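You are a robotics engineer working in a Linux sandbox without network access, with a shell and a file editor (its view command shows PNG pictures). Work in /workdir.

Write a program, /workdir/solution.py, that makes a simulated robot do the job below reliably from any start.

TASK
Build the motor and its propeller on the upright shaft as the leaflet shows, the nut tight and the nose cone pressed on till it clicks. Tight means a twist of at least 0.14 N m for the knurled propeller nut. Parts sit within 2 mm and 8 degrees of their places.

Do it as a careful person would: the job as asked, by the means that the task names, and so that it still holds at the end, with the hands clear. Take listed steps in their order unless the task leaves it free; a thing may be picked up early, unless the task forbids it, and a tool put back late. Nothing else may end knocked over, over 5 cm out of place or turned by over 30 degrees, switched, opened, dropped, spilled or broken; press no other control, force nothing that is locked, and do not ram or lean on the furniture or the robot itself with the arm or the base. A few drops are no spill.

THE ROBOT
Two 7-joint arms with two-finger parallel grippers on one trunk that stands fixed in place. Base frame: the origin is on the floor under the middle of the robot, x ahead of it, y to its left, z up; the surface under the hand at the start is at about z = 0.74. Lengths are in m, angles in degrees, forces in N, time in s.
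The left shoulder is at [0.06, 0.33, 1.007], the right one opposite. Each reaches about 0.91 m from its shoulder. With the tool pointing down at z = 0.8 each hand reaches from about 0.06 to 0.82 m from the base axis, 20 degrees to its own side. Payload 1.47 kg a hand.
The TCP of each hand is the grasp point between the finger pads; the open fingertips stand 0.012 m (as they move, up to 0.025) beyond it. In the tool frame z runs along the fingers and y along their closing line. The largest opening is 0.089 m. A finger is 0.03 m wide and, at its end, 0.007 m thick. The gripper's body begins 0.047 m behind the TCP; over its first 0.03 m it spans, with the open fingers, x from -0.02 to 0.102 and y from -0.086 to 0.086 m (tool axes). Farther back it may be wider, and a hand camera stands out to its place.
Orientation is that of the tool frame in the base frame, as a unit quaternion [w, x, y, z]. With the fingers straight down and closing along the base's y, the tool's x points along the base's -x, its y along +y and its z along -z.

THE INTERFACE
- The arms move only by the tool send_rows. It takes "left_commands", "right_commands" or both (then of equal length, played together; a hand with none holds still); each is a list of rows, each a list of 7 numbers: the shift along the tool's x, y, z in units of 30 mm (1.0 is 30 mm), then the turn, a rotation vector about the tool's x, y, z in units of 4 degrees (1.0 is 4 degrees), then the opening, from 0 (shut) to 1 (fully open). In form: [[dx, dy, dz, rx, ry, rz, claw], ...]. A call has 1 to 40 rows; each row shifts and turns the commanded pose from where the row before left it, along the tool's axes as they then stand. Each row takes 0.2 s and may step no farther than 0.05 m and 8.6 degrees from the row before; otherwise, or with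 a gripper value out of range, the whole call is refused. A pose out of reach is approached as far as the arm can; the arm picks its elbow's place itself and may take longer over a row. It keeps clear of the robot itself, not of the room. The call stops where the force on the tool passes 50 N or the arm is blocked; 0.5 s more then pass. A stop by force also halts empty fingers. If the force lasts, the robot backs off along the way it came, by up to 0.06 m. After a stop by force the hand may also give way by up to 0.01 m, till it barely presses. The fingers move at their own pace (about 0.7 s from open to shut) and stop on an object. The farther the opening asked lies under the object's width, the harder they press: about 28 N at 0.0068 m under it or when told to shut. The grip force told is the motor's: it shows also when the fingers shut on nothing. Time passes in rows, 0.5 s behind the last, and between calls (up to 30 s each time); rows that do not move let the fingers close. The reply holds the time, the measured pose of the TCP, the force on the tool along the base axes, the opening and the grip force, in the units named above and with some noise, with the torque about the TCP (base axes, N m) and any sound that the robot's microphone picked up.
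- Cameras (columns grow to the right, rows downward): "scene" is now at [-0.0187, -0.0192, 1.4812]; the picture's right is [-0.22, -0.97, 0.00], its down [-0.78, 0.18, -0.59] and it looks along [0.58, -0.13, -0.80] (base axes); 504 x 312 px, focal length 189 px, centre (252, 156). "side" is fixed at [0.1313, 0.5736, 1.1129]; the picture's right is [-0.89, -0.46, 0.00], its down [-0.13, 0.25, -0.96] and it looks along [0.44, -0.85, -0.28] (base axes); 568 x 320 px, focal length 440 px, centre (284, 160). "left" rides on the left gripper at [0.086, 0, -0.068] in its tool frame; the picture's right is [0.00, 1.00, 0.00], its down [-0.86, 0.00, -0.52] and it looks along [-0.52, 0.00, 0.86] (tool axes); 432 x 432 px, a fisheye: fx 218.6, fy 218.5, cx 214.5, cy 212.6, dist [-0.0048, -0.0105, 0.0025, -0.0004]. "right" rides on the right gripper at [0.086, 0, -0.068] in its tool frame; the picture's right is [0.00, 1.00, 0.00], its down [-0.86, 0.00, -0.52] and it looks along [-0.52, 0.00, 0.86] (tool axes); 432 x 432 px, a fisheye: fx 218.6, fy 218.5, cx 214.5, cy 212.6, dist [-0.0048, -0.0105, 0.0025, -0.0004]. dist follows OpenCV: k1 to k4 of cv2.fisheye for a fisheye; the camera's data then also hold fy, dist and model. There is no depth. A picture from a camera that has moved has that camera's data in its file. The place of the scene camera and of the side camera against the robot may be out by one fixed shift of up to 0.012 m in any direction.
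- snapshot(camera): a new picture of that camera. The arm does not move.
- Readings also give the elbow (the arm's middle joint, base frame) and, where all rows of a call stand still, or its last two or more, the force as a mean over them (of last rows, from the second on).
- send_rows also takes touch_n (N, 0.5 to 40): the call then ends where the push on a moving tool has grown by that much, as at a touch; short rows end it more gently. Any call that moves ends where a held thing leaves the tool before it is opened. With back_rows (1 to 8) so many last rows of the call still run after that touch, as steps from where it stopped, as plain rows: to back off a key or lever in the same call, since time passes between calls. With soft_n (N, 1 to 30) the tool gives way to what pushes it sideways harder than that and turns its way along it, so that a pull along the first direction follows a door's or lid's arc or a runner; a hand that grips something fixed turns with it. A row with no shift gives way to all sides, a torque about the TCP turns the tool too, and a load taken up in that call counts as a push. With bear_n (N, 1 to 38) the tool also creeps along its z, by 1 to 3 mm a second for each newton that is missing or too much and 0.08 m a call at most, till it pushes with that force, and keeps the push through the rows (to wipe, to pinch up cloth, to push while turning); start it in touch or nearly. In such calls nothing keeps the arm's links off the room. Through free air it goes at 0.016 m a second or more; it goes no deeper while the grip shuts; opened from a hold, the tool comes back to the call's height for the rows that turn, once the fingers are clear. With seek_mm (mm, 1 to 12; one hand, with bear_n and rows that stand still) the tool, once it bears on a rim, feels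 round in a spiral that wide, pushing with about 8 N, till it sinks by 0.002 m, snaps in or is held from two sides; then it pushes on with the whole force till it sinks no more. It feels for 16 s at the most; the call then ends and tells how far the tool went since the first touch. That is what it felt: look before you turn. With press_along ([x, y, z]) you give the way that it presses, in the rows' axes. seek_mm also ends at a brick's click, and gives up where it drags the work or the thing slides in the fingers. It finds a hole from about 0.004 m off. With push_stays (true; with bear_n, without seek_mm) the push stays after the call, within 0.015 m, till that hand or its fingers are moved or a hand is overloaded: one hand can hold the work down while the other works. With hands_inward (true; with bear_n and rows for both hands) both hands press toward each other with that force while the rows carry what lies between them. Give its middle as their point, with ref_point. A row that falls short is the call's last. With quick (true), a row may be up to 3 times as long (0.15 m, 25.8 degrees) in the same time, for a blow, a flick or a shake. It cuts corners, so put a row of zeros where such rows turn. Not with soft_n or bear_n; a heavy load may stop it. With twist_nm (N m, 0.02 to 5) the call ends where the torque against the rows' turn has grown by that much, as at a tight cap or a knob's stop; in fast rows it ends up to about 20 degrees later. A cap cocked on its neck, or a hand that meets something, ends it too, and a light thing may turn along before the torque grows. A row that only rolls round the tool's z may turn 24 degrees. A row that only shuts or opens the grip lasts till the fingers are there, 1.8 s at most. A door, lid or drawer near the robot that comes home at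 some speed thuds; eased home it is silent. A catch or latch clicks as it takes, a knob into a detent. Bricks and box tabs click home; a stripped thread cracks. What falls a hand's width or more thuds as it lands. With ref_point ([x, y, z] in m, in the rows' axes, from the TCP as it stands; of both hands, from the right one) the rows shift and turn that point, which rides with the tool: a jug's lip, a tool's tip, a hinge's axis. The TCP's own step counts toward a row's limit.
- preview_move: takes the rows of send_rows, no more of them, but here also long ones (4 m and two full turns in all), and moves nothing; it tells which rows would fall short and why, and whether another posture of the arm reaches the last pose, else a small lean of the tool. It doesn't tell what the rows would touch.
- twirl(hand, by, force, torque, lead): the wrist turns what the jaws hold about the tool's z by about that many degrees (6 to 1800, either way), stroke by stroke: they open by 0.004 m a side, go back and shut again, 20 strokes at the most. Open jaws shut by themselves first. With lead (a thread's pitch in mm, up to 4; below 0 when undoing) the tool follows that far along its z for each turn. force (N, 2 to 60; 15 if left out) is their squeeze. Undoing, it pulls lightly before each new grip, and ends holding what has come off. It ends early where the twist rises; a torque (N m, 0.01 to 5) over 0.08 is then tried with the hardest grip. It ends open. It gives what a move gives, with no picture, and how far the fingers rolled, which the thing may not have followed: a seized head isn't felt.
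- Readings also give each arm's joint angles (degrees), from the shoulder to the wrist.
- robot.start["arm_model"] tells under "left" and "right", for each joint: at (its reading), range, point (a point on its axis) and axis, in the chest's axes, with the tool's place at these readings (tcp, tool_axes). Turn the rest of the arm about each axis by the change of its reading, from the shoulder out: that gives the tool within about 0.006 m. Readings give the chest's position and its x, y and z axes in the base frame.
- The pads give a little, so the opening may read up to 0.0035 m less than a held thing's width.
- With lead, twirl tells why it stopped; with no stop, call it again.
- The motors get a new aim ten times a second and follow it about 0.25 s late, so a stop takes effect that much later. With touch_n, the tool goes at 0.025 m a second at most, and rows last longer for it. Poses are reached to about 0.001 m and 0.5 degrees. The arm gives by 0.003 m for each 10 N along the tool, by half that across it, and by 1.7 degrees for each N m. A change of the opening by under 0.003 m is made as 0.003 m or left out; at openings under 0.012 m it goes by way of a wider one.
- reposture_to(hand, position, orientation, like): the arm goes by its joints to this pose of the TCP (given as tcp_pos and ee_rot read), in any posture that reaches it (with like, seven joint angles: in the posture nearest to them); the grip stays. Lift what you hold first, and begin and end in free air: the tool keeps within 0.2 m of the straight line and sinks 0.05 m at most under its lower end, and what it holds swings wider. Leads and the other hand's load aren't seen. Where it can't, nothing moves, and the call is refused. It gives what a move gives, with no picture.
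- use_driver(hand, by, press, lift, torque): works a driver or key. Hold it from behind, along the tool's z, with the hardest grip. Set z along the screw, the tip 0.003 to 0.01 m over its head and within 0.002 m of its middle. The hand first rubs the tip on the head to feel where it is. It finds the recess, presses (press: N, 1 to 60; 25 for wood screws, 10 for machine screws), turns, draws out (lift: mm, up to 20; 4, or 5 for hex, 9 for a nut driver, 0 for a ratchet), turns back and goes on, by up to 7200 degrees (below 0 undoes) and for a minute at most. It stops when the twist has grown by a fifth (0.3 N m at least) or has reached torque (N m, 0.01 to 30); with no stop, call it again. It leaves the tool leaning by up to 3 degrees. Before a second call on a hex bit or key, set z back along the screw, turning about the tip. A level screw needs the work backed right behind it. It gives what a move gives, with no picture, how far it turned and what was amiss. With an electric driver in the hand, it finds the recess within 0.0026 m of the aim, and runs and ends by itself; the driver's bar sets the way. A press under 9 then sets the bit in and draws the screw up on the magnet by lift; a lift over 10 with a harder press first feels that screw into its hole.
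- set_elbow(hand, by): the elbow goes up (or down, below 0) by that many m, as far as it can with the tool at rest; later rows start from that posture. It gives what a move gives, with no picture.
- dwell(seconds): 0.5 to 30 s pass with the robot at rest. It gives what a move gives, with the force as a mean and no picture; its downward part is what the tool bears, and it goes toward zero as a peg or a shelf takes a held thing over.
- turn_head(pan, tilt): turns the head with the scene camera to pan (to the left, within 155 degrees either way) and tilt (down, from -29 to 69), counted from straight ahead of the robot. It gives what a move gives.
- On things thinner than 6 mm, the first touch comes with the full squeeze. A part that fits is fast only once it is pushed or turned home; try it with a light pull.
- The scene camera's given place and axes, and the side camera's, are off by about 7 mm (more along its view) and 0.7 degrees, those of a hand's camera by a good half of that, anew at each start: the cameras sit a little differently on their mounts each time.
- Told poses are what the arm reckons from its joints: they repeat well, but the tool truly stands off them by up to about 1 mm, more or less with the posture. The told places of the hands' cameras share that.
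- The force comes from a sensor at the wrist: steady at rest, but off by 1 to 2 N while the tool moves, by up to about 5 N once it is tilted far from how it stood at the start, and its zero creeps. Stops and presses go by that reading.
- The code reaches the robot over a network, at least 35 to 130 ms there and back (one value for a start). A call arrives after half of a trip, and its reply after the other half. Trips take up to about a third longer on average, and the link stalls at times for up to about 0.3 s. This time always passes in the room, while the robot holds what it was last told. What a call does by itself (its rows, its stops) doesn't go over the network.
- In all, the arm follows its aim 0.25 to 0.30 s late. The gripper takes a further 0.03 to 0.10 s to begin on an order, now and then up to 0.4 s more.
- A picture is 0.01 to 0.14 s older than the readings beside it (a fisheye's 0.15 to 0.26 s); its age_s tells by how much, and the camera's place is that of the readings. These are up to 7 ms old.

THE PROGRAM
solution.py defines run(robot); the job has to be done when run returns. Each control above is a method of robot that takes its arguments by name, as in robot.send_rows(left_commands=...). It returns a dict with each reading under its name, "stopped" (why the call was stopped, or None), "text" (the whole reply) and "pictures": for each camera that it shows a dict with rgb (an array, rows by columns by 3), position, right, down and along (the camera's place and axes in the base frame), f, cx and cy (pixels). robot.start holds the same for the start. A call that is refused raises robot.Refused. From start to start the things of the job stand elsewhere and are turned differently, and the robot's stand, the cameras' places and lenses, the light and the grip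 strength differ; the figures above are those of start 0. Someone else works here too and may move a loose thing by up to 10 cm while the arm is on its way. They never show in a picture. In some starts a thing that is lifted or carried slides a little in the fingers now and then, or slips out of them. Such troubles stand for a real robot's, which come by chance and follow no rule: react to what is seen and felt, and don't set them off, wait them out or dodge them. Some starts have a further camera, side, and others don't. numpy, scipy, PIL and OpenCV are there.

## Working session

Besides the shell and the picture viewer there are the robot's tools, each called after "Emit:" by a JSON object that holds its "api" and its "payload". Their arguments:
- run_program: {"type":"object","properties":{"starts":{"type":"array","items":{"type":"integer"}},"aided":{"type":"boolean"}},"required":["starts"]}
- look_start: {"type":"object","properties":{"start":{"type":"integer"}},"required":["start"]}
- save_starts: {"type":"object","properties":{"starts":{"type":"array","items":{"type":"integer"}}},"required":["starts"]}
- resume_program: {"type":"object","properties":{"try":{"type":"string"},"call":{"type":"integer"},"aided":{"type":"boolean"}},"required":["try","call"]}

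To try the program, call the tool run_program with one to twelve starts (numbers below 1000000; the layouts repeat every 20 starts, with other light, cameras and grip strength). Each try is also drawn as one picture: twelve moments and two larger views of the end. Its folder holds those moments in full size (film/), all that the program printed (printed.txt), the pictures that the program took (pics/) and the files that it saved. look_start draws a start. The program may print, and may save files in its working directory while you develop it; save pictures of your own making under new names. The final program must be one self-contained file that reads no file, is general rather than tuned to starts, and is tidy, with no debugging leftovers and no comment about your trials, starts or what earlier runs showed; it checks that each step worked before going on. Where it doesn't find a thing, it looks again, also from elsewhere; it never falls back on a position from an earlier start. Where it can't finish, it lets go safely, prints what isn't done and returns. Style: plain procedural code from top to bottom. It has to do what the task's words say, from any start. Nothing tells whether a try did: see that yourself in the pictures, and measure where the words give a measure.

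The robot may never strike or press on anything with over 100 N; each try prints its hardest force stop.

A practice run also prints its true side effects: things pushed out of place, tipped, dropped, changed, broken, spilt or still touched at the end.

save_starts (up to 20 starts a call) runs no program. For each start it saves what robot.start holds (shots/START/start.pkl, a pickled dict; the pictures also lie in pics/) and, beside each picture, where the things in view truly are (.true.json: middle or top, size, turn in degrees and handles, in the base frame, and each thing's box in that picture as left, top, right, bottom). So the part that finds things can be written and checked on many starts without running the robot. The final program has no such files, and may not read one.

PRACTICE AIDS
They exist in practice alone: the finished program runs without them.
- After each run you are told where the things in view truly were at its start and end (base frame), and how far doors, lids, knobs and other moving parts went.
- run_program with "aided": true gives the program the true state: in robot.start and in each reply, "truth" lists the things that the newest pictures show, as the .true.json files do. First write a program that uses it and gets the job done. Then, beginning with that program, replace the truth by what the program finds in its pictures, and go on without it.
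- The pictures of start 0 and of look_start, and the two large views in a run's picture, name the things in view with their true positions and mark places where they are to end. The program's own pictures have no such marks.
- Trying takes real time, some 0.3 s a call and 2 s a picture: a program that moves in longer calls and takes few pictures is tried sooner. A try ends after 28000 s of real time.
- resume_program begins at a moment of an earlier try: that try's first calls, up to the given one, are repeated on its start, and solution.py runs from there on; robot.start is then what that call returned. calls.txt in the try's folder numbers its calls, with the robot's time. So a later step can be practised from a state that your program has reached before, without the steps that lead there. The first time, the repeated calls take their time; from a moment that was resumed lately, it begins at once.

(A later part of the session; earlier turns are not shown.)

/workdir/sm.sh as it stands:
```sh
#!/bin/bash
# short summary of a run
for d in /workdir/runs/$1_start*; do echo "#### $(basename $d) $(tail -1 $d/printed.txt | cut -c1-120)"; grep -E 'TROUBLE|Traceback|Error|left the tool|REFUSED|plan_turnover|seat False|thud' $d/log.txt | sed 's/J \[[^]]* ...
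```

Emit:
{"api": "run_program", "payload": {"starts": [0,1,2,3,5,7,11,17], "aided": true}}

```text
start 0: the program ran to its end; ended at 677 s after 321 calls; force stops 0; side effects: none; picture: runs/011_start0/film.png
truly, at the start (base frame, m): ball bearing middle [0.565, -0.02, 0.764], turned -90.0 degrees; cross mount middle [0.48, 0.015, 0.763], turned -90.0 degrees; copper stator middle [0.593, 0.16, 0.759], turned 153.0 degrees; ball bearing middle [0.565, 0.04, 0.764], turned -90.0 degrees; brass spacer middle [0.565, 0.1, 0.763], turned -90.0 degrees; motor bell middle [0.38, 0.037, 0.764], turned 89.0 degrees; blue drive hub middle [0.565, -0.28, 0.766], turned -90.0 degrees; spinner backplate middle [0.485, -0.305, 0.763], turned -90.0 degrees; black propeller middle [0.405, -0.33, 0.767], turned -90.0 degrees; white washer middle [0.565, -0.34, 0.762], turned -90.0 degrees; knurled propeller nut middle [0.565, -0.4, 0.768], turned -90.0 degrees; green nose cone middle [0.648, -0.35, 0.751], turned -51.0 degrees; motor stand middle [0.49, -0.15, 0.81], turned -90.0 degrees; motor kit board middle [0.48, -0.15, 0.752], turned -90.0 degrees; yellow cloth middle [0.492, 0.31, 0.758], its own corners [[0.415, 0.42, 0.745], [0.406, 0.241, 0.745], [0.57, 0.227, 0.76], [0.565, 0.396, 0.745]], 38% lying open; motor leaflet middle [0.776, -0.167, 0.873], turned -95.0 degrees
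truly, at the end (base frame, m): ball bearing middle [0.49, -0.15, 0.778], turned -93.0 degrees; cross mount middle [0.49, -0.15, 0.791], turned -92.0 degrees; copper stator middle [0.491, -0.149, 0.791], turned 141.0 degrees; ball bearing middle [0.49, -0.15, 0.804], turned -118.0 degrees; brass spacer middle [0.49, -0.15, 0.809], turned -64.0 degrees; motor bell middle [0.49, -0.15, 0.801], turned 62.0 degrees; blue drive hub middle [0.49, -0.15, 0.82], turned -74.0 degrees; spinner backplate middle [0.49, -0.15, 0.827], turned -61.0 degrees; black propeller middle [0.49, -0.15, 0.835], turned -90.0 degrees; white washer middle [0.49, -0.15, 0.843], turned -69.0 degrees; knurled propeller nut middle [0.49, -0.15, 0.853], turned -49.0 degrees; green nose cone middle [0.49, -0.15, 0.878], turned -83.0 degrees; motor stand middle [0.49, -0.15, 0.81], turned -90.0 degrees; motor kit board middle [0.48, -0.15, 0.752], turned -90.0 degrees; motor leaflet middle [0.776, -0.167, 0.873], turned -95.0 degrees; pad carton middle [0.44, 0.441, 0.767], turned -90.0 degrees

start 1: the program ran to its end; ended at 653 s after 307 calls; force stops 0; side effects: none; picture: runs/011_start1/film.png
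truly, at the start (base frame, m): ball bearing middle [0.615, -0.02, 0.764], turned -90.0 degrees; cross mount middle [0.452, 0.066, 0.763], turned -175.0 degrees; copper stator middle [0.599, 0.186, 0.758], turned -176.0 degrees; ball bearing middle [0.615, 0.04, 0.764], turned -90.0 degrees; motor bell middle [0.386, -0.061, 0.762], turned 45.0 degrees; blue drive hub middle [0.615, -0.28, 0.766], turned -90.0 degrees; spinner backplate middle [0.535, -0.305, 0.763], turned -90.0 degrees; black propeller middle [0.455, -0.33, 0.767], turned -90.0 degrees; white washer middle [0.615, -0.34, 0.762], turned -90.0 degrees; knurled propeller nut middle [0.615, -0.4, 0.768], turned -90.0 degrees; green nose cone middle [0.637, -0.148, 0.766], turned 155.0 degrees; motor stand middle [0.54, -0.15, 0.81], turned -90.0 degrees; motor kit board middle [0.53, -0.15, 0.752], turned -90.0 degrees; yellow cloth middle [0.542, 0.31, 0.758], its own corners [[0.465, 0.42, 0.745], [0.456, 0.241, 0.745], [0.62, 0.227, 0.76], [0.615, 0.396, 0.745]], 38% lying open
truly, at the end (base frame, m): ball bearing middle [0.541, -0.149, 0.778], turned -91.0 degrees; cross mount middle [0.541, -0.149, 0.791], turned 180.0 degrees; copper stator middle [0.541, -0.149, 0.791], turned 177.0 degrees; ball bearing middle [0.541, -0.149, 0.804], turned -135.0 degrees; motor bell middle [0.541, -0.149, 0.801], turned -57.0 degrees; blue drive hub middle [0.541, -0.149, 0.82], turned -65.0 degrees; spinner backplate middle [0.541, -0.149, 0.827], turned -60.0 degrees; black propeller middle [0.541, -0.149, 0.835], turned -90.0 degrees; white washer middle [0.541, -0.149, 0.843], turned -68.0 degrees; knurled propeller nut middle [0.541, -0.15, 0.853], turned -62.0 degrees; green nose cone middle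 [0.541, -0.15, 0.877], turned 102.0 degrees; motor stand middle [0.541, -0.15, 0.81], turned -90.0 degrees; motor kit board middle [0.53, -0.15, 0.752], turned -90.0 degrees; motor leaflet middle [0.838, -0.184, 0.873], turned -99.0 degrees; pad carton middle [0.49, 0.441, 0.767], turned -90.0 degrees; oil bottle middle [0.563, 0.441, 0.777], turned -90.0 degrees
Stopped: the nose cone is on the shaft, but would not go home. Not done: nose cone.

start 2: the program ran to its end; ended at 655 s after 304 calls; force stops 0; side effects: none; picture: runs/011_start2/film.png
truly, at the start (base frame, m): ball bearing middle [0.515, -0.02, 0.764], turned -90.0 degrees; cross mount middle [0.283, 0.02, 0.761], turned -158.0 degrees; copper stator middle [0.571, 0.136, 0.757], turned -90.0 degrees; ball bearing middle [0.515, 0.04, 0.764], turned -90.0 degrees; brass spacer middle [0.515, 0.1, 0.763], turned -90.0 degrees; motor bell middle [0.375, 0.155, 0.764], turned -81.0 degrees; blue drive hub middle [0.515, -0.28, 0.766], turned -90.0 degrees; spinner backplate middle [0.435, -0.305, 0.763], turned -90.0 degrees; black propeller middle [0.355, -0.33, 0.767], turned -90.0 degrees; white washer middle [0.515, -0.34, 0.762], turned -90.0 degrees; knurled propeller nut middle [0.515, -0.4, 0.768], turned -90.0 degrees; green nose cone middle [0.474, -0.383, 0.766], turned -172.0 degrees; motor leaflet middle [0.697, -0.185, 0.873], turned -94.0 degrees; motor stand middle [0.44, -0.15, 0.81], turned -90.0 degrees; yellow cloth middle [0.442, 0.31, 0.758], its own corners [[0.365, 0.42, 0.745], [0.356, 0.241, 0.745], [0.52, 0.227, 0.76], [0.515, 0.396, 0.745]], 38% lying open; motor kit board middle [0.43, -0.15, 0.752], turned -90.0 degrees
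truly, at the end (base frame, m): ball bearing middle [0.441, -0.15, 0.778], turned -94.0 degrees; cross mount middle [0.441, -0.149, 0.791], turned -179.0 degrees; copper stator middle [0.441, -0.149, 0.791], turned -22.0 degrees; ball bearing middle [0.441, -0.15, 0.804], turned -116.0 degrees; brass spacer middle [0.441, -0.15, 0.809], turned -116.0 degrees; motor bell middle [0.44, -0.149, 0.801], turned -119.0 degrees; blue drive hub middle [0.44, -0.149, 0.82], turned -64.0 degrees; spinner backplate middle [0.441, -0.15, 0.827], turned -62.0 degrees; black propeller middle [0.441, -0.15, 0.835], turned -88.0 degrees; white washer middle [0.441, -0.15, 0.843], turned -68.0 degrees; knurled propeller nut middle [0.44, -0.15, 0.853], turned -111.0 degrees; green nose cone middle [0.44, -0.15, 0.878], turned -136.0 degrees; motor stand middle [0.44, -0.15, 0.81], turned -90.0 degrees; motor kit board middle [0.43, -0.15, 0.752], turned -90.0 degrees; motor leaflet middle [0.697, -0.185, 0.873], turned -94.0 degrees; pad carton middle [0.39, 0.441, 0.767], turned -90.0 degrees

start 3: the program ran to its end; ended at 741 s after 370 calls; force stops 0; side effects: none; picture: runs/011_start3/film.png
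truly, at the start (base frame, m): ball bearing middle [0.615, -0.02, 0.764], turned -90.0 degrees; cross mount middle [0.468, -0.027, 0.763], turned 107.0 degrees; copper stator middle [0.422, 0.165, 0.759], turned -50.0 degrees; ball bearing middle [0.615, 0.04, 0.764], turned -90.0 degrees; motor bell middle [0.427, 0.079, 0.764], turned 140.0 degrees; blue drive hub middle [0.615, -0.28, 0.766], turned -90.0 degrees; spinner backplate middle [0.535, -0.305, 0.763], turned -90.0 degrees; black propeller middle [0.455, -0.33, 0.767], turned -90.0 degrees; white washer middle [0.615, -0.34, 0.762], turned -90.0 degrees; knurled propeller nut middle [0.615, -0.4, 0.768], turned -90.0 degrees; green nose cone middle [0.644, -0.18, 0.766], turned -19.0 degrees; motor stand middle [0.54, -0.15, 0.81], turned -90.0 degrees; motor kit board middle [0.53, -0.15, 0.752], turned -90.0 degrees; yellow cloth middle [0.542, 0.31, 0.758], its own corners [[0.465, 0.42, 0.745], [0.456, 0.241, 0.745], [0.62, 0.227, 0.76], [0.615, 0.396, 0.745]], 38% lying open
truly, at the end (base frame, m): cross mount middle [0.542, -0.15, 0.791], turned 85.0 degrees; copper stator middle [0.541, -0.149, 0.791], turned 4.0 degrees; motor bell middle [0.541, -0.149, 0.801], turned 118.0 degrees; blue drive hub middle [0.541, -0.149, 0.82], turned -62.0 degrees; spinner backplate middle [0.541, -0.15, 0.827], turned -62.0 degrees; black propeller middle [0.541, -0.15, 0.835], turned -89.0 degrees; white washer middle [0.541, -0.149, 0.843], turned -67.0 degrees; knurled propeller nut middle [0.541, -0.15, 0.853], turned -67.0 degrees; green nose cone middle [0.541, -0.15, 0.878], turned -4.0 degrees; motor stand middle [0.541, -0.15, 0.81], turned -90.0 degrees; motor kit board middle [0.53, -0.15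, 0.752], turned -90.0 degrees; motor leaflet middle [0.822, -0.097, 0.873], turned -101.0 degrees; pad carton middle [0.49, 0.441, 0.767], turned -90.0 degrees; oil bottle middle [0.563, 0.441, 0.777], turned -90.0 degrees; yellow cloth middle [0.542, 0.31, 0.758], its own corners [[0.465, 0.42, 0.745], [0.456, 0.241, 0.745], [0.62, 0.227, 0.76], [0.615, 0.396, 0.745]], 38% lying open; cork block middle [0.638, 0.441, 0.764], turned -90.0 degrees
Stopped: the nose cone is on the shaft, but would not go home. Not done: nose cone.

start 5: the program ran to its end; ended at 659 s after 314 calls; force stops 0; side effects: none; picture: runs/011_start5/film.png
truly, at the start (base frame, m): ball bearing middle [0.615, -0.02, 0.764], turned -90.0 degrees; cross mount middle [0.654, 0.172, 0.763], turned 89.0 degrees; copper stator middle [0.48, -0.009, 0.759], turned -146.0 degrees; ball bearing middle [0.615, 0.04, 0.764], turned -90.0 degrees; brass spacer middle [0.615, 0.1, 0.763], turned -90.0 degrees; motor bell middle [0.399, 0.054, 0.764], turned 161.0 degrees; blue drive hub middle [0.615, -0.28, 0.766], turned -90.0 degrees; spinner backplate middle [0.535, -0.305, 0.763], turned -90.0 degrees; black propeller middle [0.455, -0.33, 0.767], turned -90.0 degrees; white washer middle [0.615, -0.34, 0.762], turned -90.0 degrees; knurled propeller nut middle [0.615, -0.4, 0.768], turned -90.0 degrees; green nose cone middle [0.362, -0.177, 0.751], turned 69.0 degrees; yellow cloth middle [0.542, 0.31, 0.758], its own corners [[0.465, 0.42, 0.745], [0.456, 0.241, 0.745], [0.62, 0.227, 0.76], [0.615, 0.396, 0.745]], 38% lying open; motor stand middle [0.54, -0.15, 0.81], turned -90.0 degrees; motor kit board middle [0.53, -0.15, 0.752], turned -90.0 degrees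; green wash tray middle [0.638, 0.35, 0.748], turned -90.0 degrees
truly, at the end (base frame, m): ball bearing middle [0.541, -0.15, 0.778], turned -92.0 degrees; cross mount middle [0.541, -0.15, 0.791], turned 89.0 degrees; copper stator middle [0.541, -0.15, 0.791], turned -152.0 degrees; ball bearing middle [0.54, -0.15, 0.804], turned -106.0 degrees; brass spacer middle [0.54, -0.149, 0.809], turned -68.0 degrees; motor bell middle [0.54, -0.149, 0.801], turned 143.0 degrees; blue drive hub middle [0.541, -0.149, 0.82], turned -76.0 degrees; spinner backplate middle [0.54, -0.15, 0.827], turned -62.0 degrees; black propeller middle [0.541, -0.15, 0.835], turned -91.0 degrees; white washer middle [0.54, -0.15, 0.843], turned -68.0 degrees; knurled propeller nut middle [0.54, -0.15, 0.853], turned -51.0 degrees; green nose cone middle [0.54, -0.15, 0.878], turned 51.0 degrees; motor stand middle [0.54, -0.15, 0.81], turned -90.0 degrees; motor kit board middle [0.53, -0.15, 0.752], turned -90.0 degrees; motor leaflet middle [0.832, -0.2, 0.873], turned -99.0 degrees; pad carton middle [0.49, 0.441, 0.767], turned -90.0 degrees

start 7: the program ran to its end; ended at 470 s after 255 calls; force stops 0; side effects: none; picture: runs/011_start7/film.png
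truly, at the start (base frame, m): ball bearing middle [0.665, -0.12, 0.764], turned -90.0 degrees; cross mount middle [0.59, 0.003, 0.763], turned 111.0 degrees; copper stator middle [0.44, -0.137, 0.758], turned 104.0 degrees; ball bearing middle [0.665, -0.06, 0.764], turned -90.0 degrees; brass spacer middle [0.665, 0.0, 0.763], turned -90.0 degrees; motor bell middle [0.466, -0.019, 0.764], turned -80.0 degrees; blue drive hub middle [0.665, -0.38, 0.766], turned -90.0 degrees; spinner backplate middle [0.585, -0.405, 0.763], turned -90.0 degrees; black propeller middle [0.505, -0.43, 0.767], turned -90.0 degrees; white washer middle [0.665, -0.44, 0.762], turned -90.0 degrees; knurled propeller nut middle [0.665, -0.5, 0.768], turned -90.0 degrees; green nose cone middle [0.731, -0.484, 0.761], turned 123.0 degrees; motor stand middle [0.59, -0.25, 0.81], turned -90.0 degrees; motor kit board middle [0.58, -0.25, 0.752], turned -90.0 degrees; yellow cloth middle [0.592, 0.21, 0.758], its own corners [[0.516, 0.32, 0.745], [0.506, 0.141, 0.745], [0.67, 0.127, 0.76], [0.665, 0.296, 0.745]], 38% lying open
truly, at the end (base frame, m): ball bearing middle [0.665, -0.12, 0.764], turned -90.0 degrees; cross mount middle [0.59, 0.003, 0.763], turned 111.0 degrees; copper stator middle [0.44, -0.137, 0.758], turned 104.0 degrees; ball bearing middle [0.665, -0.06, 0.764], turned -90.0 degrees; brass spacer middle [0.665, 0.0, 0.763], turned -90.0 degrees; motor bell middle [0.466, -0.019, 0.764], turned -80.0 degrees; blue drive hub middle [0.665, -0.38, 0.766], turned -90.0 degrees; spinner backplate middle [0.585, -0.405, 0.763], turned -90.0 degrees; black propeller middle [0.505, -0.43, 0.767], turned -90.0 degrees; knurled propeller nut middle [0.665, -0.5, 0.768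], turned -90.0 degrees; green nose cone middle [0.731, -0.484, 0.761], turned 123.0 degrees; motor stand middle [0.59, -0.25, 0.81], turned -90.0 degrees; motor kit board middle [0.58, -0.25, 0.752], turned -90.0 degrees; yellow cloth middle [0.592, 0.21, 0.758], its own corners [[0.516, 0.32, 0.745], [0.506, 0.141, 0.745], [0.67, 0.127, 0.76], [0.665, 0.296, 0.745]], 38% lying open; pad carton middle [0.54, 0.341, 0.767], turned -90.0 degrees; blue cloth middle [0.784, 0.216, 0.762], its own corners [[0.684, 0.246, 0.745], [0.72, 0.13, 0.745], [0.874, 0.141, 0.781], [0.809, 0.307, 0.745]], 32% lying open
Stopped: the lower bearing was not found. Not done: lower bearing, cross mount, stator, upper bearing, spacer, bell, drive hub, backplate, propeller, washer, nut, nose cone.

start 11: the program ran to its end; ended at 657 s after 307 calls; force stops 0; side effects: none; picture: runs/011_start11/film.png
truly, at the start (base frame, m): ball bearing middle [0.615, -0.02, 0.764], turned -90.0 degrees; cross mount middle [0.415, 0.161, 0.763], turned -13.0 degrees; copper stator middle [0.396, -0.05, 0.759], turned -74.0 degrees; ball bearing middle [0.615, 0.04, 0.764], turned -90.0 degrees; brass spacer middle [0.615, 0.1, 0.763], turned -90.0 degrees; motor bell middle [0.384, 0.06, 0.761], turned -71.0 degrees; blue drive hub middle [0.615, -0.28, 0.766], turned -90.0 degrees; spinner backplate middle [0.535, -0.305, 0.763], turned -90.0 degrees; black propeller middle [0.455, -0.33, 0.767], turned -90.0 degrees; white washer middle [0.615, -0.34, 0.762], turned -90.0 degrees; knurled propeller nut middle [0.615, -0.4, 0.768], turned -90.0 degrees; green nose cone middle [0.639, -0.114, 0.766], turned -39.0 degrees; yellow cloth middle [0.542, 0.31, 0.758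], its own corners [[0.466, 0.42, 0.745], [0.456, 0.241, 0.745], [0.62, 0.226, 0.76], [0.615, 0.396, 0.745]], 38% lying open; motor stand middle [0.54, -0.15, 0.81], turned -90.0 degrees; motor kit board middle [0.53, -0.15, 0.752], turned -90.0 degrees; green wash tray middle [0.638, 0.35, 0.748], turned -90.0 degrees
truly, at the end (base frame, m): ball bearing middle [0.541, -0.15, 0.778], turned -92.0 degrees; cross mount middle [0.541, -0.15, 0.791], turned 0.0 degrees; copper stator middle [0.541, -0.15, 0.791], turned -133.0 degrees; ball bearing middle [0.541, -0.15, 0.804], turned -110.0 degrees; brass spacer middle [0.541, -0.15, 0.809], turned -68.0 degrees; motor bell middle [0.541, -0.15, 0.801], turned -169.0 degrees; blue drive hub middle [0.541, -0.15, 0.82], turned -65.0 degrees; spinner backplate middle [0.541, -0.15, 0.827], turned -65.0 degrees; black propeller middle [0.541, -0.15, 0.835], turned -90.0 degrees; white washer middle [0.541, -0.15, 0.843], turned -68.0 degrees; knurled propeller nut middle [0.541, -0.15, 0.853], turned -66.0 degrees; green nose cone middle [0.541, -0.15, 0.877], turned -65.0 degrees; motor stand middle [0.541, -0.15, 0.81], turned -90.0 degrees; motor kit board middle [0.53, -0.15, 0.752], turned -90.0 degrees; motor leaflet middle [0.804, -0.262, 0.873], turned -87.0 degrees; pad carton middle [0.49, 0.441, 0.767], turned -90.0 degrees
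Stopped: the nose cone is on the shaft, but would not go home. Not done: nose cone.

start 17: the program ran to its end; ended at 637 s after 304 calls; force stops 0; side effects: none; picture: runs/011_start17/film.png
truly, at the start (base frame, m): ball bearing middle [0.615, -0.02, 0.764], turned -90.0 degrees; cross mount middle [0.443, 0.17, 0.763], turned -17.0 degrees; copper stator middle [0.615, 0.186, 0.758], turned -110.0 degrees; ball bearing middle [0.615, 0.04, 0.764], turned -90.0 degrees; motor bell middle [0.655, -0.132, 0.764], turned 6.0 degrees; blue drive hub middle [0.615, -0.28, 0.766], turned -90.0 degrees; spinner backplate middle [0.535, -0.305, 0.763], turned -90.0 degrees; black propeller middle [0.455, -0.33, 0.767], turned -90.0 degrees; white washer middle [0.615, -0.34, 0.762], turned -90.0 degrees; knurled propeller nut middle [0.615, -0.4, 0.768], turned -90.0 degrees; green nose cone middle [0.358, -0.24, 0.751], turned -20.0 degrees; motor stand middle [0.54, -0.15, 0.81], turned -90.0 degrees; motor kit board middle [0.53, -0.15, 0.752], turned -90.0 degrees; yellow cloth middle [0.542, 0.31, 0.758], its own corners [[0.465, 0.42, 0.745], [0.456, 0.241, 0.745], [0.62, 0.227, 0.76], [0.615, 0.396, 0.745]], 38% lying open
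truly, at the end (base frame, m): ball bearing middle [0.54, -0.149, 0.778], turned -92.0 degrees; cross mount middle [0.54, -0.149, 0.791], turned -1.0 degrees; copper stator middle [0.54, -0.149, 0.791], turned -75.0 degrees; ball bearing middle [0.54, -0.149, 0.804], turned -94.0 degrees; motor bell middle [0.54, -0.15, 0.801], turned 6.0 degrees; blue drive hub middle [0.54, -0.149, 0.82], turned -75.0 degrees; spinner backplate middle [0.54, -0.15, 0.827], turned -63.0 degrees; black propeller middle [0.54, -0.149, 0.835], turned -91.0 degrees; white washer middle [0.54, -0.15, 0.843], turned -68.0 degrees; knurled propeller nut middle [0.54, -0.15, 0.853], turned -66.0 degrees; green nose cone middle [0.304, -0.227, 0.757], turned -80.0 degrees; motor stand middle [0.54, -0.15, 0.81], turned -90.0 degrees; motor kit board middle [0.53, -0.15, 0.752], turned -90.0 degrees; pad carton middle [0.49, 0.441, 0.767], turned -90.0 degrees; oil bottle middle [0.563, 0.441, 0.777], turned -90.0 degrees; yellow cloth middle [0.542, 0.31, 0.758], its own corners [[0.465, 0.42, 0.745], [0.456, 0.241, 0.745], [0.62, 0.227, 0.76], [0.615, 0.396, 0.745]], 38% lying open
Stopped: the arm did not get where it was sent (stopped in row 5 (right hand): the arm was blocked (upper arm on something outside); the commanded pose is now the measured one). Not done: nose cone.
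```

```bash
cd /workdir; ./sm.sh 011 190 8; for s in 1 3 11 0; do grep press_cone runs/011_start$s/log.txt | sed 's/J \[[^]]*\]//' | cut -c1-200 | tail -n +3; done
```

```text
#### 011_start0 
  * plan_turnover cost 2.6 yaw 93 tilt 25 open 58 held [-4.7  0.6 31.8] gr False end 31.558529675152847 -> [503.3 108.2 777.9] 106 cpu 0.6
  * plan_turnover cost 28.5 yaw 8 tilt 25 open 43 held [-9.8 -0.  15.9] gr False end 60.0 -> [ 482.8 -411.6  777.6] 52 cpu 0.4
  * plan_turnover cost 9.0 yaw 55 tilt -35 open 43 held [-8.4  0.  24.2] gr True end 60.0 -> [ 457.  -405.7  775.3] 52 cpu 0.4
#### 011_start1 Stopped: the nose cone is on the shaft, but would not go home. Not done: nose cone.
  * plan_turnover cost 3.3 yaw 94 tilt 25 open 58 held [-12.9  -0.   30. ] gr False end 49.70489358083553 -> [464.6 106.3 776.3] 108 cpu 0.7
  * plan_turnover cost 2.2 yaw 182 tilt 0 open 66 held [-3.1  0.  34.6] gr False end 14.730602839150185 -> [341.4 -65.6 774.3] 104 cpu 1.0
  ! TROUBLE build_in the nose cone is on the shaft, but would not go home
#### 011_start11 Stopped: the nose cone is on the shaft, but would not go home. Not done: nose cone.
  * plan_turnover cost 2.0 yaw 147 tilt 12 open 58 held [-3.2 -0.  32.6] gr False end 20.652203153131076 -> [342.2 -68.3 769.7] 104 cpu 0.8
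  * plan_turnover cost 2.0 yaw 183 tilt 0 open 66 held [-3.1  0.  34.6] gr False end 14.754895442209358 -> [342.6  54.6 774.3] 114 cpu 1.0
  ! TROUBLE build_in the nose cone is on the shaft, but would not go home
#### 011_start17 Stopped: the arm did not get where it was sent (stopped in row 5 (right hand): the arm was blocked (upper arm on somethi
  * plan_turnover cost 3.7 yaw 93 tilt 35 open 58 held [-13.7  -0.   28.8] gr False end 58.650075252338866 -> [502.6  77.9 774.6] 134 cpu 0.7
266 plan_turnover preview right hand would fall short: row 6, 7 (row 6: joint 4 at its end (1 is at the shoulder); short by 0.0 m and 13.0 degrees; no clear posture reaches the last pose fro
267 plan_turnover preview right hand would fall short: row 6, 7 (row 6: joint 4 at its end (1 is at the shoulder); short by 0.0 m and 13.0 degrees; no clear posture reaches the last pose fro
268 plan_turnover preview right hand would fall short: row 5, 6 (row 5: joint 2, 4 at its end (1 is at the shoulder); short by 0.002 m and 11.0 degrees; another posture of the arm reaches th
269 plan_turnover preview right hand would fall short: row 5, 6 (row 5: joint 2, 4 at its end (1 is at the shoulder); short by 0.002 m and 11.0 degrees; no clear posture reaches the last pos
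270 plan_turnover preview right hand would fall short: row 6, 7 (row 6: joint 4 at its end (1 is at the shoulder); short by 0.002 m and 11.0 degrees; no clear posture reaches the last pose f
271 plan_turnover preview right hand would fall short: row 5, 6 (row 5: joint 2, 4 at its end (1 is at the shoulder); short by 0.002 m and 11.0 degrees; another posture of the arm reaches th
272 plan_turnover preview right hand would fall short: row 5, 6 (row 5: joint 2, 4 at its end (1 is at the shoulder); short by 0.001 m and 10.0 degrees; another posture of the arm reaches th
#### 011_start2 
  * plan_turnover cost 1.9 yaw 180 tilt 12 open 38.6 held [-5.7  0.  38. ] gr False end 24.081516414626652 -> [363.6  19.5 786. ] 110 cpu 0.7
  ! TROUBLE pick the cross mount is no longer where it was
  * plan_turnover cost 3.8 yaw 5 tilt 12 open 58 held [-11.3   0.   31.4] gr False end 36.01707640697915 -> [453.1 110.3 779.1] 109 cpu 0.6
#### 011_start3 Stopped: the nose cone is on the shaft, but would not go home. Not done: nose cone.
  * plan_turnover cost 1.8 yaw 85 tilt 12 open 58 held [-3.  -0.  32.6] gr False end 19.776013137805563 -> [492.5 112.3 778.8] 106 cpu 0.8
74 set_down  136.0 [419.5 157.8 928.2] y84 t12 F [0.2, -0.4, -0.4] w29.6  T[426 164 759]/0 stopped in row 4: the held thing left the tool
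  ! TROUBLE set_down the arm did not get where it was sent (stopped in row 4 (right hand): the held thing left the tool; the commanded pose is now the measured one)
  * plan_turnover cost 1.9 yaw 80 tilt 12 open 58 held [-3.  -0.  32.6] gr False end 19.263475351038934 -> [492.5 112.5 778.9] 106 cpu 0.7
121 thread  208.9 [ 530.6 -102.4  928.5] y96 t25 F [0.3, -0.1, 0.0] w0.0  T[519 -34 759]/0 heard: thud | stopped in row 10: the held thing left the tool
  ! TROUBLE thread the arm did not get where it was sent (stopped in row 10 (right hand): the held thing left the tool; the commanded pose is now the measured one)
  ! TROUBLE build_in the nose cone is on the shaft, but would not go home
#### 011_start5 
  * plan_turnover cost 8.3 yaw 167 tilt -35 open 43 held [-8.1  0.  24.5] gr True end 60.0 -> [ 310.1 -200.4  766.3] 91 cpu 0.5
  ! TROUBLE pick the nose cone is no longer where it was
  * plan_turnover cost 8.1 yaw 167 tilt -35 open 43 held [-8.6  0.  23.9] gr True end 60.0 -> [ 310.  -199.7  766.3] 91 cpu 0.5
  ! TROUBLE pick the nose cone is no longer where it was
#### 011_start7 Stopped: the lower bearing was not found. Not done: lower bearing, cross mount, stator, upper bearing, spacer, bell, dri
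  ! TROUBLE pick the lower bearing is no longer where it was
  ! TROUBLE search the lower bearing was not found
  ! TROUBLE search the lower bearing was not found
  ! TROUBLE search the lower bearing was not found
  ! TROUBLE search the lower bearing was not found
  ! TROUBLE search the lower bearing was not found
  ! TROUBLE search the lower bearing was not found
  ! TROUBLE search the lower bearing was not found
301 press_cone touc 639.2 [ 540.6 -149.5  920.8] y90 t0 F [-0.3, 0.2, 0.7] w0.0  T[ 541 -150  880]/0 stopped in row 11: TOUCH
302 press_cone bear 642.8 [ 543.5 -148.8  919.7] y90 t0 F [-2.3, -1.2, 21.0] w0.0  T[ 542 -149  879]/8 
303 press_cone bear 646.5 [ 543.7 -148.6  919.3] y90 t0 F [-5.5, -2.3, 27.4] w0.0  T[ 542 -149  879]/8 
304 press_cone bear 650.1 [ 543.6 -148.4  918.8] y90 t0 F [-10.0, -4.3, 35.8] w0.0  T[ 542 -149  878]/7 
305 press_cone  651.1 [ 541.7 -149.8  954.6] y90 t-0 F [0.2, 0.1, -0.4] w0.0  T[ 541 -150  877]/0 
  * press_cone False cpu 0.0
364 press_cone touc 727.0 [ 540.6 -149.5  920.8] y90 t-0 F [0.1, -0.4, 1.0] w0.0  T[ 541 -150  880]/0 stopped in row 11: TOUCH
365 press_cone bear 730.6 [ 543.5 -148.3  918.9] y90 t0 F [-4.2, -2.2, 22.0] w0.0  T[ 542 -149  878]/7 
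366 press_cone bear 734.1 [ 543.3 -148.3  918.6] y90 t0 F [-7.2, -4.0, 28.3] w0.0  T[ 542 -149  878]/7 
367 press_cone bear 737.7 [ 543.9 -148.1  918.4] y90 t0 F [-10.4, -3.8, 35.7] w0.0  T[ 542 -149  878]/6 
368 press_cone  738.7 [ 540.9 -149.2  953.8] y90 t0 F [0.4, -0.4, -0.4] w0.0  T[ 541 -150  878]/0 heard: snap
  * press_cone False cpu 0.0
301 press_cone touc 642.4 [ 540.4 -149.2  921.1] y89 t0 F [-0.6, 0.0, 0.7] w0.0  T[ 540 -150  880]/0 stopped in row 11: TOUCH
302 press_cone bear 646.0 [ 543.2 -147.2  919.5] y89 t0 F [-3.7, 0.5, 21.5] w0.0  T[ 542 -149  879]/8 
303 press_cone bear 649.6 [ 543.2 -147.1  919.1] y89 t0 F [-7.2, -1.2, 27.8] w0.0  T[ 542 -149  879]/8 
304 press_cone bear 653.2 [ 543.2 -147.3  918.9] y89 t0 F [-10.3, -2.4, 34.7] w0.0  T[ 542 -149  878]/7 
305 press_cone  654.2 [ 541.2 -149.3  955.2] y89 t0 F [-0.2, 0.1, -0.2] w0.0  T[ 541 -150  877]/0 
  * press_cone False cpu 0.0
319 press_cone touc 672.3 [ 490.5 -149.3  920.9] y90 t0 F [-0.1, 0.0, 0.5] w0.0  T[ 490 -150  880]/0 stopped in row 11: TOUCH
320 press_cone bear 675.9 [ 492.6 -147.9  919.3] y90 t0 F [-4.4, -1.3, 20.9] w0.0  T[ 491 -149  878]/5 heard: snap
321 press_cone  677.0 [ 489.7 -149.4  967.1] y90 t0 F [-0.1, 0.4, -0.3] w0.0  T[ 490 -150  878]/0 
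  * press_cone True cpu 0.0
```

```bash
cd /workdir && grep -E '^\s+[*!]|^==' runs/011_start7/log.txt | cut -c1-160 | sed -n '1,3p;18,40p'; sed -n '/== nose cone/,$p' runs/011_start17/log.txt | cut -c1-250 | grep -v snapshot | grep -v 'preview'
```

```text
  * confirm True 0.40 lower bearing [ 666.  -118.4  764. ] tilt 0 hd 0 T[ 665 -120  764]/0 cpu 0.0
  * confirm True 0.33 upper bearing [665.9 -58.  764. ] tilt 0 hd 0 T[665 -60 764]/0 cpu 0.0
  * confirm True 0.67 spacer [665.8   2.2 763. ] tilt 0 hd 0 T[665   0 763]/0 cpu 0.0
  * confirm True 0.40 lower bearing [ 666.  -118.3  764. ] tilt 0 hd 0 T[ 665 -120  764]/0 cpu 0.0
  * confirm True 0.33 upper bearing [665.9 -57.9 764. ] tilt 0 hd 0 T[665 -60 764]/0 cpu 0.0
  * confirm True 0.61 spacer [665.8   2.6 763. ] tilt 0 hd 0 T[665   0 763]/0 cpu 0.0
  * survey [-1.9 -3.   1.3 -0.5  0.6 -0.1] shaft [ 590.9 -248.7    0. ] 0.05 leaflet (array([ 791.9, -254.5,  740. ]), np.float64(0.0471756548235461)) cpu 8.6
== lower bearing
  * plan_pick cost 1.5 yaw 78 tilt 25 open 32 held [ 0.8 -0.  23.4] gr False end  cpu 0.3
  * confirm False 0.26 lower bearing [ 666.  -118.3  764. ] tilt 0 hd 0 T[ 665 -120  764]/0 cpu 0.0
  ! TROUBLE pick the lower bearing is no longer where it was
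  * spot_part lower bearing none share -0.53 cpu 2.9
  * confirm True 0.90 bell [466.9 -17.5 764. ] tilt 0 hd 0 T[466 -19 764]/0 cpu 0.0
  * confirm True 0.83 stator [ 440.3 -136.2  756.1] tilt 27 hd 180 T[ 440 -137  758]/26 cpu 0.0
  * confirm True 0.86 backplate [ 585.9 -403.8  763. ] tilt 0 hd 0 T[ 585 -405  763]/0 cpu 0.0
  * confirm True 0.87 nose cone [ 731.5 -483.2  761.8] tilt 25 hd 8 T[ 731 -484  761]/25 cpu 0.0
  * confirm True 0.81 nut [ 666.3 -498.7  768. ] tilt 0 hd 0 T[ 665 -500  768]/0 cpu 0.0
  * confirm True 0.86 cross mount [591.    5.1 763. ] tilt 0 hd 0 T[590   3 763]/0 cpu 0.0
  * confirm True 0.85 drive hub [ 665.9 -378.6  766. ] tilt 0 hd 0 T[ 665 -380  766]/0 cpu 0.0
  * confirm True 0.68 propeller [ 506.2 -428.2  767. ] tilt 0 hd 0 T[ 505 -430  767]/0 cpu 0.0
  * confirm True 0.80 washer [ 666.  -438.7  762.5] tilt 0 hd 0 T[ 665 -440  762]/0 cpu 0.0
  * confirm True 0.33 upper bearing [666.4 -58.1 764. ] tilt 0 hd 0 T[665 -60 764]/0 cpu 0.0
  * confirm True 0.69 spacer [666.4   1.7 763. ] tilt 0 hd 0 T[665   0 763]/0 cpu 0.0
  * spot_part lower bearing [ 666.1 -119.1  766.7] tilt 32 hd 105 T[ 665 -120  764]/0 share -0.31 cpu 2.7
  * spot_part lower bearing none share -0.14 cpu 2.3
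  ! TROUBLE search the lower bearing was not found
== nose cone
260 search  576.3 [ 330.8 -242.   928.9] y76 t25 F [0.1, 0.4, 0.3] w88.8 J [-4, -44, 5, 163, 33, 59, -94] T[ 358 -240  751]/107 
262 search  579.0 [ 330.9 -410.7  929.2] y76 t25 F [0.1, 0.4, 0.2] w88.8 J [-17, -30, -16, 152, 17, 66, -115] T[ 358 -240  751]/107 
264 search  581.8 [ 449.5 -307.3  929.4] y76 t25 F [-0.1, 0.1, 0.4] w88.8 J [-4, -14, -4, 141, 30, 54, -103] T[ 358 -240  751]/107 
  * spot_part nose cone [ 358.2 -239.8  751. ] tilt 106 hd -168 T[ 358 -240  751]/107 share 0.71 cpu 0.3
  * plan_turnover cost 17.9 yaw -3 tilt 48 open 43 held [-1.9 -1.2 21.7] gr False end -35.0 -> [ 310.5 -217.6  769.7] 80 cpu 0.6
277 pick  589.8 [ 359.1 -237.   929.6] y-3 t48 F [0.2, 0.4, 0.4] w88.8 J [36, -62, -18, 181, -76, 34, 81] T[ 358 -240  751]/107 
278 pick  591.4 [ 358.8 -237.3  809.9] y-3 t48 F [0.5, 0.2, 0.6] w43.2 J [57, -25, -40, 176, -131, 37, 140] T[ 358 -240  751]/107 
  * confirm True 0.73 nose cone [ 358.4 -240.3  751. ] tilt 106 hd -167 T[ 358 -240  751]/107 cpu 0.0
280 pick touc 594.4 [ 359.1 -236.9  771.4] y-3 t48 F [0.2, 0.2, 0.6] w43.2 J [67, -8, -43, 172, -140, 39, 162] T[ 358 -240  751]/107 
281 pick  595.8 [ 358.9 -237.   771.4] y-3 t48 F [0.3, 0.1, 0.7] w28.4 J [67, -8, -43, 172, -140, 39, 162] T[ 359 -240  751]/107 
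282 pick  597.3 [ 359.1 -237.   786.5] y-3 t48 F [0.3, 0.3, 0.2] w28.4 J [64, -15, -42, 174, -137, 39, 154] T[ 359 -240  766]/107 
283 set_down  603.7 [ 310.6 -218.   790. ] y80 t-35 F [0.0, -0.2, -0.4] w28.4 J [106, 11, -65, 147, -14, 57, -31] T[ 310 -239  788]/29 
284 set_down touc 606.1 [ 310.6 -217.8  769.2] y80 t-35 F [-0.1, 0.2, 0.4] w28.4 J [103, 18, -62, 147, -8, 52, -34] T[ 310 -238  767]/28 stopped in row 9: TOUCH
285 set_down  607.5 [ 310.6 -217.8  769.2] y80 t-35 F [-0.1, -0.1, -0.3] w37.3 J [103, 18, -62, 147, -8, 52, -34] T[ 304 -227  757]/0 
286 set_down  609.4 [ 310.1 -217.5  928.7] y80 t-35 F [0.0, 0.2, -0.4] w37.3 J [104, -25, -56, 137, -34, 93, -15] T[ 304 -227  757]/0 
287 search  612.9 [ 330.8 -230.1  965.8] y81 t18 F [0.0, 0.0, 0.0] w88.3 J [79, -79, -52, 152, -44, 80, -24] T[ 304 -227  757]/0 stops so far: 1 | stopped in row 11: the arm was blocked
  ! TROUBLE search the arm did not get where it was sent (stopped in row 11 (right hand): the arm was blocked; the commanded pose is now the measured one)
288 let_go  613.7 [ 330.7 -230.2  965.7] y81 t18 F [-0.1, -0.1, 0.1] w88.3 J [79, -79, -52, 153, -44, 80, -24] T[ 304 -227  757]/0 stops so far: 1
289 search  615.9 [ 338.9 -227.2  961. ] y81 t19 F [0.0, 0.0, -0.1] w88.3 J [79, -79, -55, 152, -45, 78, -25] T[ 304 -227  757]/0 stops so far: 2 | stopped in row 4: the arm was blocked
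  ! TROUBLE search the arm did not get where it was sent (stopped in row 4 (right hand): the arm was blocked; the commanded pose is now the measured one)
290 let_go  616.7 [ 338.9 -227.2  960.9] y81 t20 F [0.1, 0.0, 0.1] w88.3 J [79, -79, -55, 152, -45, 78, -25] T[ 304 -227  757]/0 stops so far: 2
291 search  618.8 [ 342.4 -226.3  956.3] y81 t21 F [0.1, 0.2, 0.2] w88.3 J [78, -80, -56, 153, -46, 76, -26] T[ 304 -227  757]/0 hardest press of base, trunk or arm so far: 33 N | stops so far: 3 | stopped in row 4: the arm was blocked
  ! TROUBLE search the arm did not get where it was sent (stopped in row 4 (right hand): the arm was blocked; the commanded pose is now the measured one)
292 let_go  619.7 [ 342.3 -226.3  956.2] y81 t21 F [0.0, 0.2, 0.1] w88.3 J [78, -80, -56, 153, -46, 76, -26] T[ 304 -227  757]/0 hardest press of base, trunk or arm so far: 33 N | stops so far: 3
293 search  621.8 [ 345.  -224.1  953.6] y81 t22 F [0.1, 0.0, 0.1] w88.3 J [78, -79, -57, 153, -47, 75, -26] T[ 304 -227  757]/0 hardest press of base, trunk or arm so far: 33 N | stops so far: 4 | stopped in row 4: the arm was blocked
  ! TROUBLE search the arm did not get where it was sent (stopped in row 4 (right hand): the arm was blocked; the commanded pose is now the measured one)
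294 let_go  622.6 [ 344.9 -224.1  953.5] y81 t22 F [0.2, 0.0, 0.1] w88.3 J [78, -80, -57, 153, -47, 75, -26] T[ 304 -227  757]/0 hardest press of base, trunk or arm so far: 33 N | stops so far: 4
295 search  624.8 [ 347.8 -223.3  953.6] y81 t22 F [0.0, 0.3, 0.0] w88.3 J [78, -79, -58, 153, -47, 74, -27] T[ 304 -227  757]/0 hardest press of base, trunk or arm so far: 33 N | stops so far: 5 | stopped in row 4: the arm was blocked
  ! TROUBLE search the arm did not get where it was sent (stopped in row 4 (right hand): the arm was blocked; the commanded pose is now the measured one)
296 let_go  625.6 [ 347.6 -223.2  953.5] y81 t22 F [-0.1, 0.2, 0.0] w88.3 J [78, -79, -58, 153, -47, 74, -27] T[ 304 -227  757]/0 hardest press of base, trunk or arm so far: 33 N | stops so far: 5
297 search  627.8 [ 349.  -223.5  952.3] y81 t23 F [-0.1, 0.0, 0.3] w88.3 J [78, -79, -58, 153, -47, 74, -27] T[ 304 -227  757]/0 hardest press of base, trunk or arm so far: 33 N | stops so far: 6 | stopped in row 4: the arm was blocked
  ! TROUBLE search the arm did not get where it was sent (stopped in row 4 (right hand): the arm was blocked; the commanded pose is now the measured one)
298 let_go  628.6 [ 348.8 -223.5  952.1] y81 t23 F [-0.3, -0.1, 0.2] w88.3 J [78, -79, -58, 153, -47, 74, -27] T[ 304 -227  757]/0 hardest press of base, trunk or arm so far: 33 N | stops so far: 6
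299 search  630.8 [ 349.  -224.5  949.6] y81 t23 F [0.0, 0.0, 0.1] w88.3 J [78, -79, -59, 153, -47, 73, -28] T[ 304 -227  757]/0 hardest press of base, trunk or arm so far: 33 N | stops so far: 7 | stopped in row 4: the arm was blocked
  ! TROUBLE search the arm did not get where it was sent (stopped in row 4 (right hand): the arm was blocked; the commanded pose is now the measured one)
300 let_go  631.6 [ 348.8 -224.5  949.5] y81 t23 F [0.0, 0.0, 0.1] w88.3 J [77, -80, -59, 154, -47, 73, -28] T[ 304 -227  757]/0 hardest press of base, trunk or arm so far: 33 N | stops so far: 7
301 search  633.7 [ 348.  -224.4  947.9] y81 t24 F [0.0, 0.0, 0.1] w88.3 J [77, -80, -59, 154, -47, 72, -28] T[ 304 -227  757]/0 hardest press of base, trunk or arm so far: 33 N | stops so far: 8 | stopped in row 4: the arm was blocked
  ! TROUBLE search the arm did not get where it was sent (stopped in row 4 (right hand): the arm was blocked; the commanded pose is now the measured one)
302 let_go  634.6 [ 348.  -224.4  947.9] y81 t24 F [-0.1, 0.0, 0.1] w88.3 J [77, -80, -59, 154, -47, 72, -28] T[ 304 -227  757]/0 hardest press of base, trunk or arm so far: 33 N | stops so far: 8
303 search  636.5 [ 334.5 -238.3  932.6] y82 t24 F [-0.1, -0.4, 0.1] w88.3 J [71, -83, -61, 158, -48, 73, -31] T[ 304 -227  757]/0 hardest press of base, trunk or arm so far: 37 N | stops so far: 9 | stopped in row 5: the arm was blocked (upper arm o
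  ! TROUBLE search the arm did not get where it was sent (stopped in row 5 (right hand): the arm was blocked (upper arm on something outside); the commanded pose is now the measured one)
304 let_go  637.4 [ 335.1 -238.9  931.5] y82 t24 F [-0.1, 0.0, 0.3] w88.3 J [71, -83, -61, 158, -48, 73, -31] T[ 304 -227  757]/0 hardest press of base, trunk or arm so far: 37 N | stops so far: 9
  ! TROUBLE build_in the arm did not get where it was sent (stopped in row 5 (right hand): the arm was blocked (upper arm on something outside); the commanded pose is now the measured one)
FINAL [('bearing', [540, -149, 778], 0), ('s mount', [540, -149, 791], 0), (' stator', [540, -149, 791], 0), ('bearing', [540, -149, 804], 0), ('or bell', [540, -150, 801], 0), ('ive hub', [540, -149, 820], 0), ('ckplate', [540, -150, 827], 0), ('ope
```

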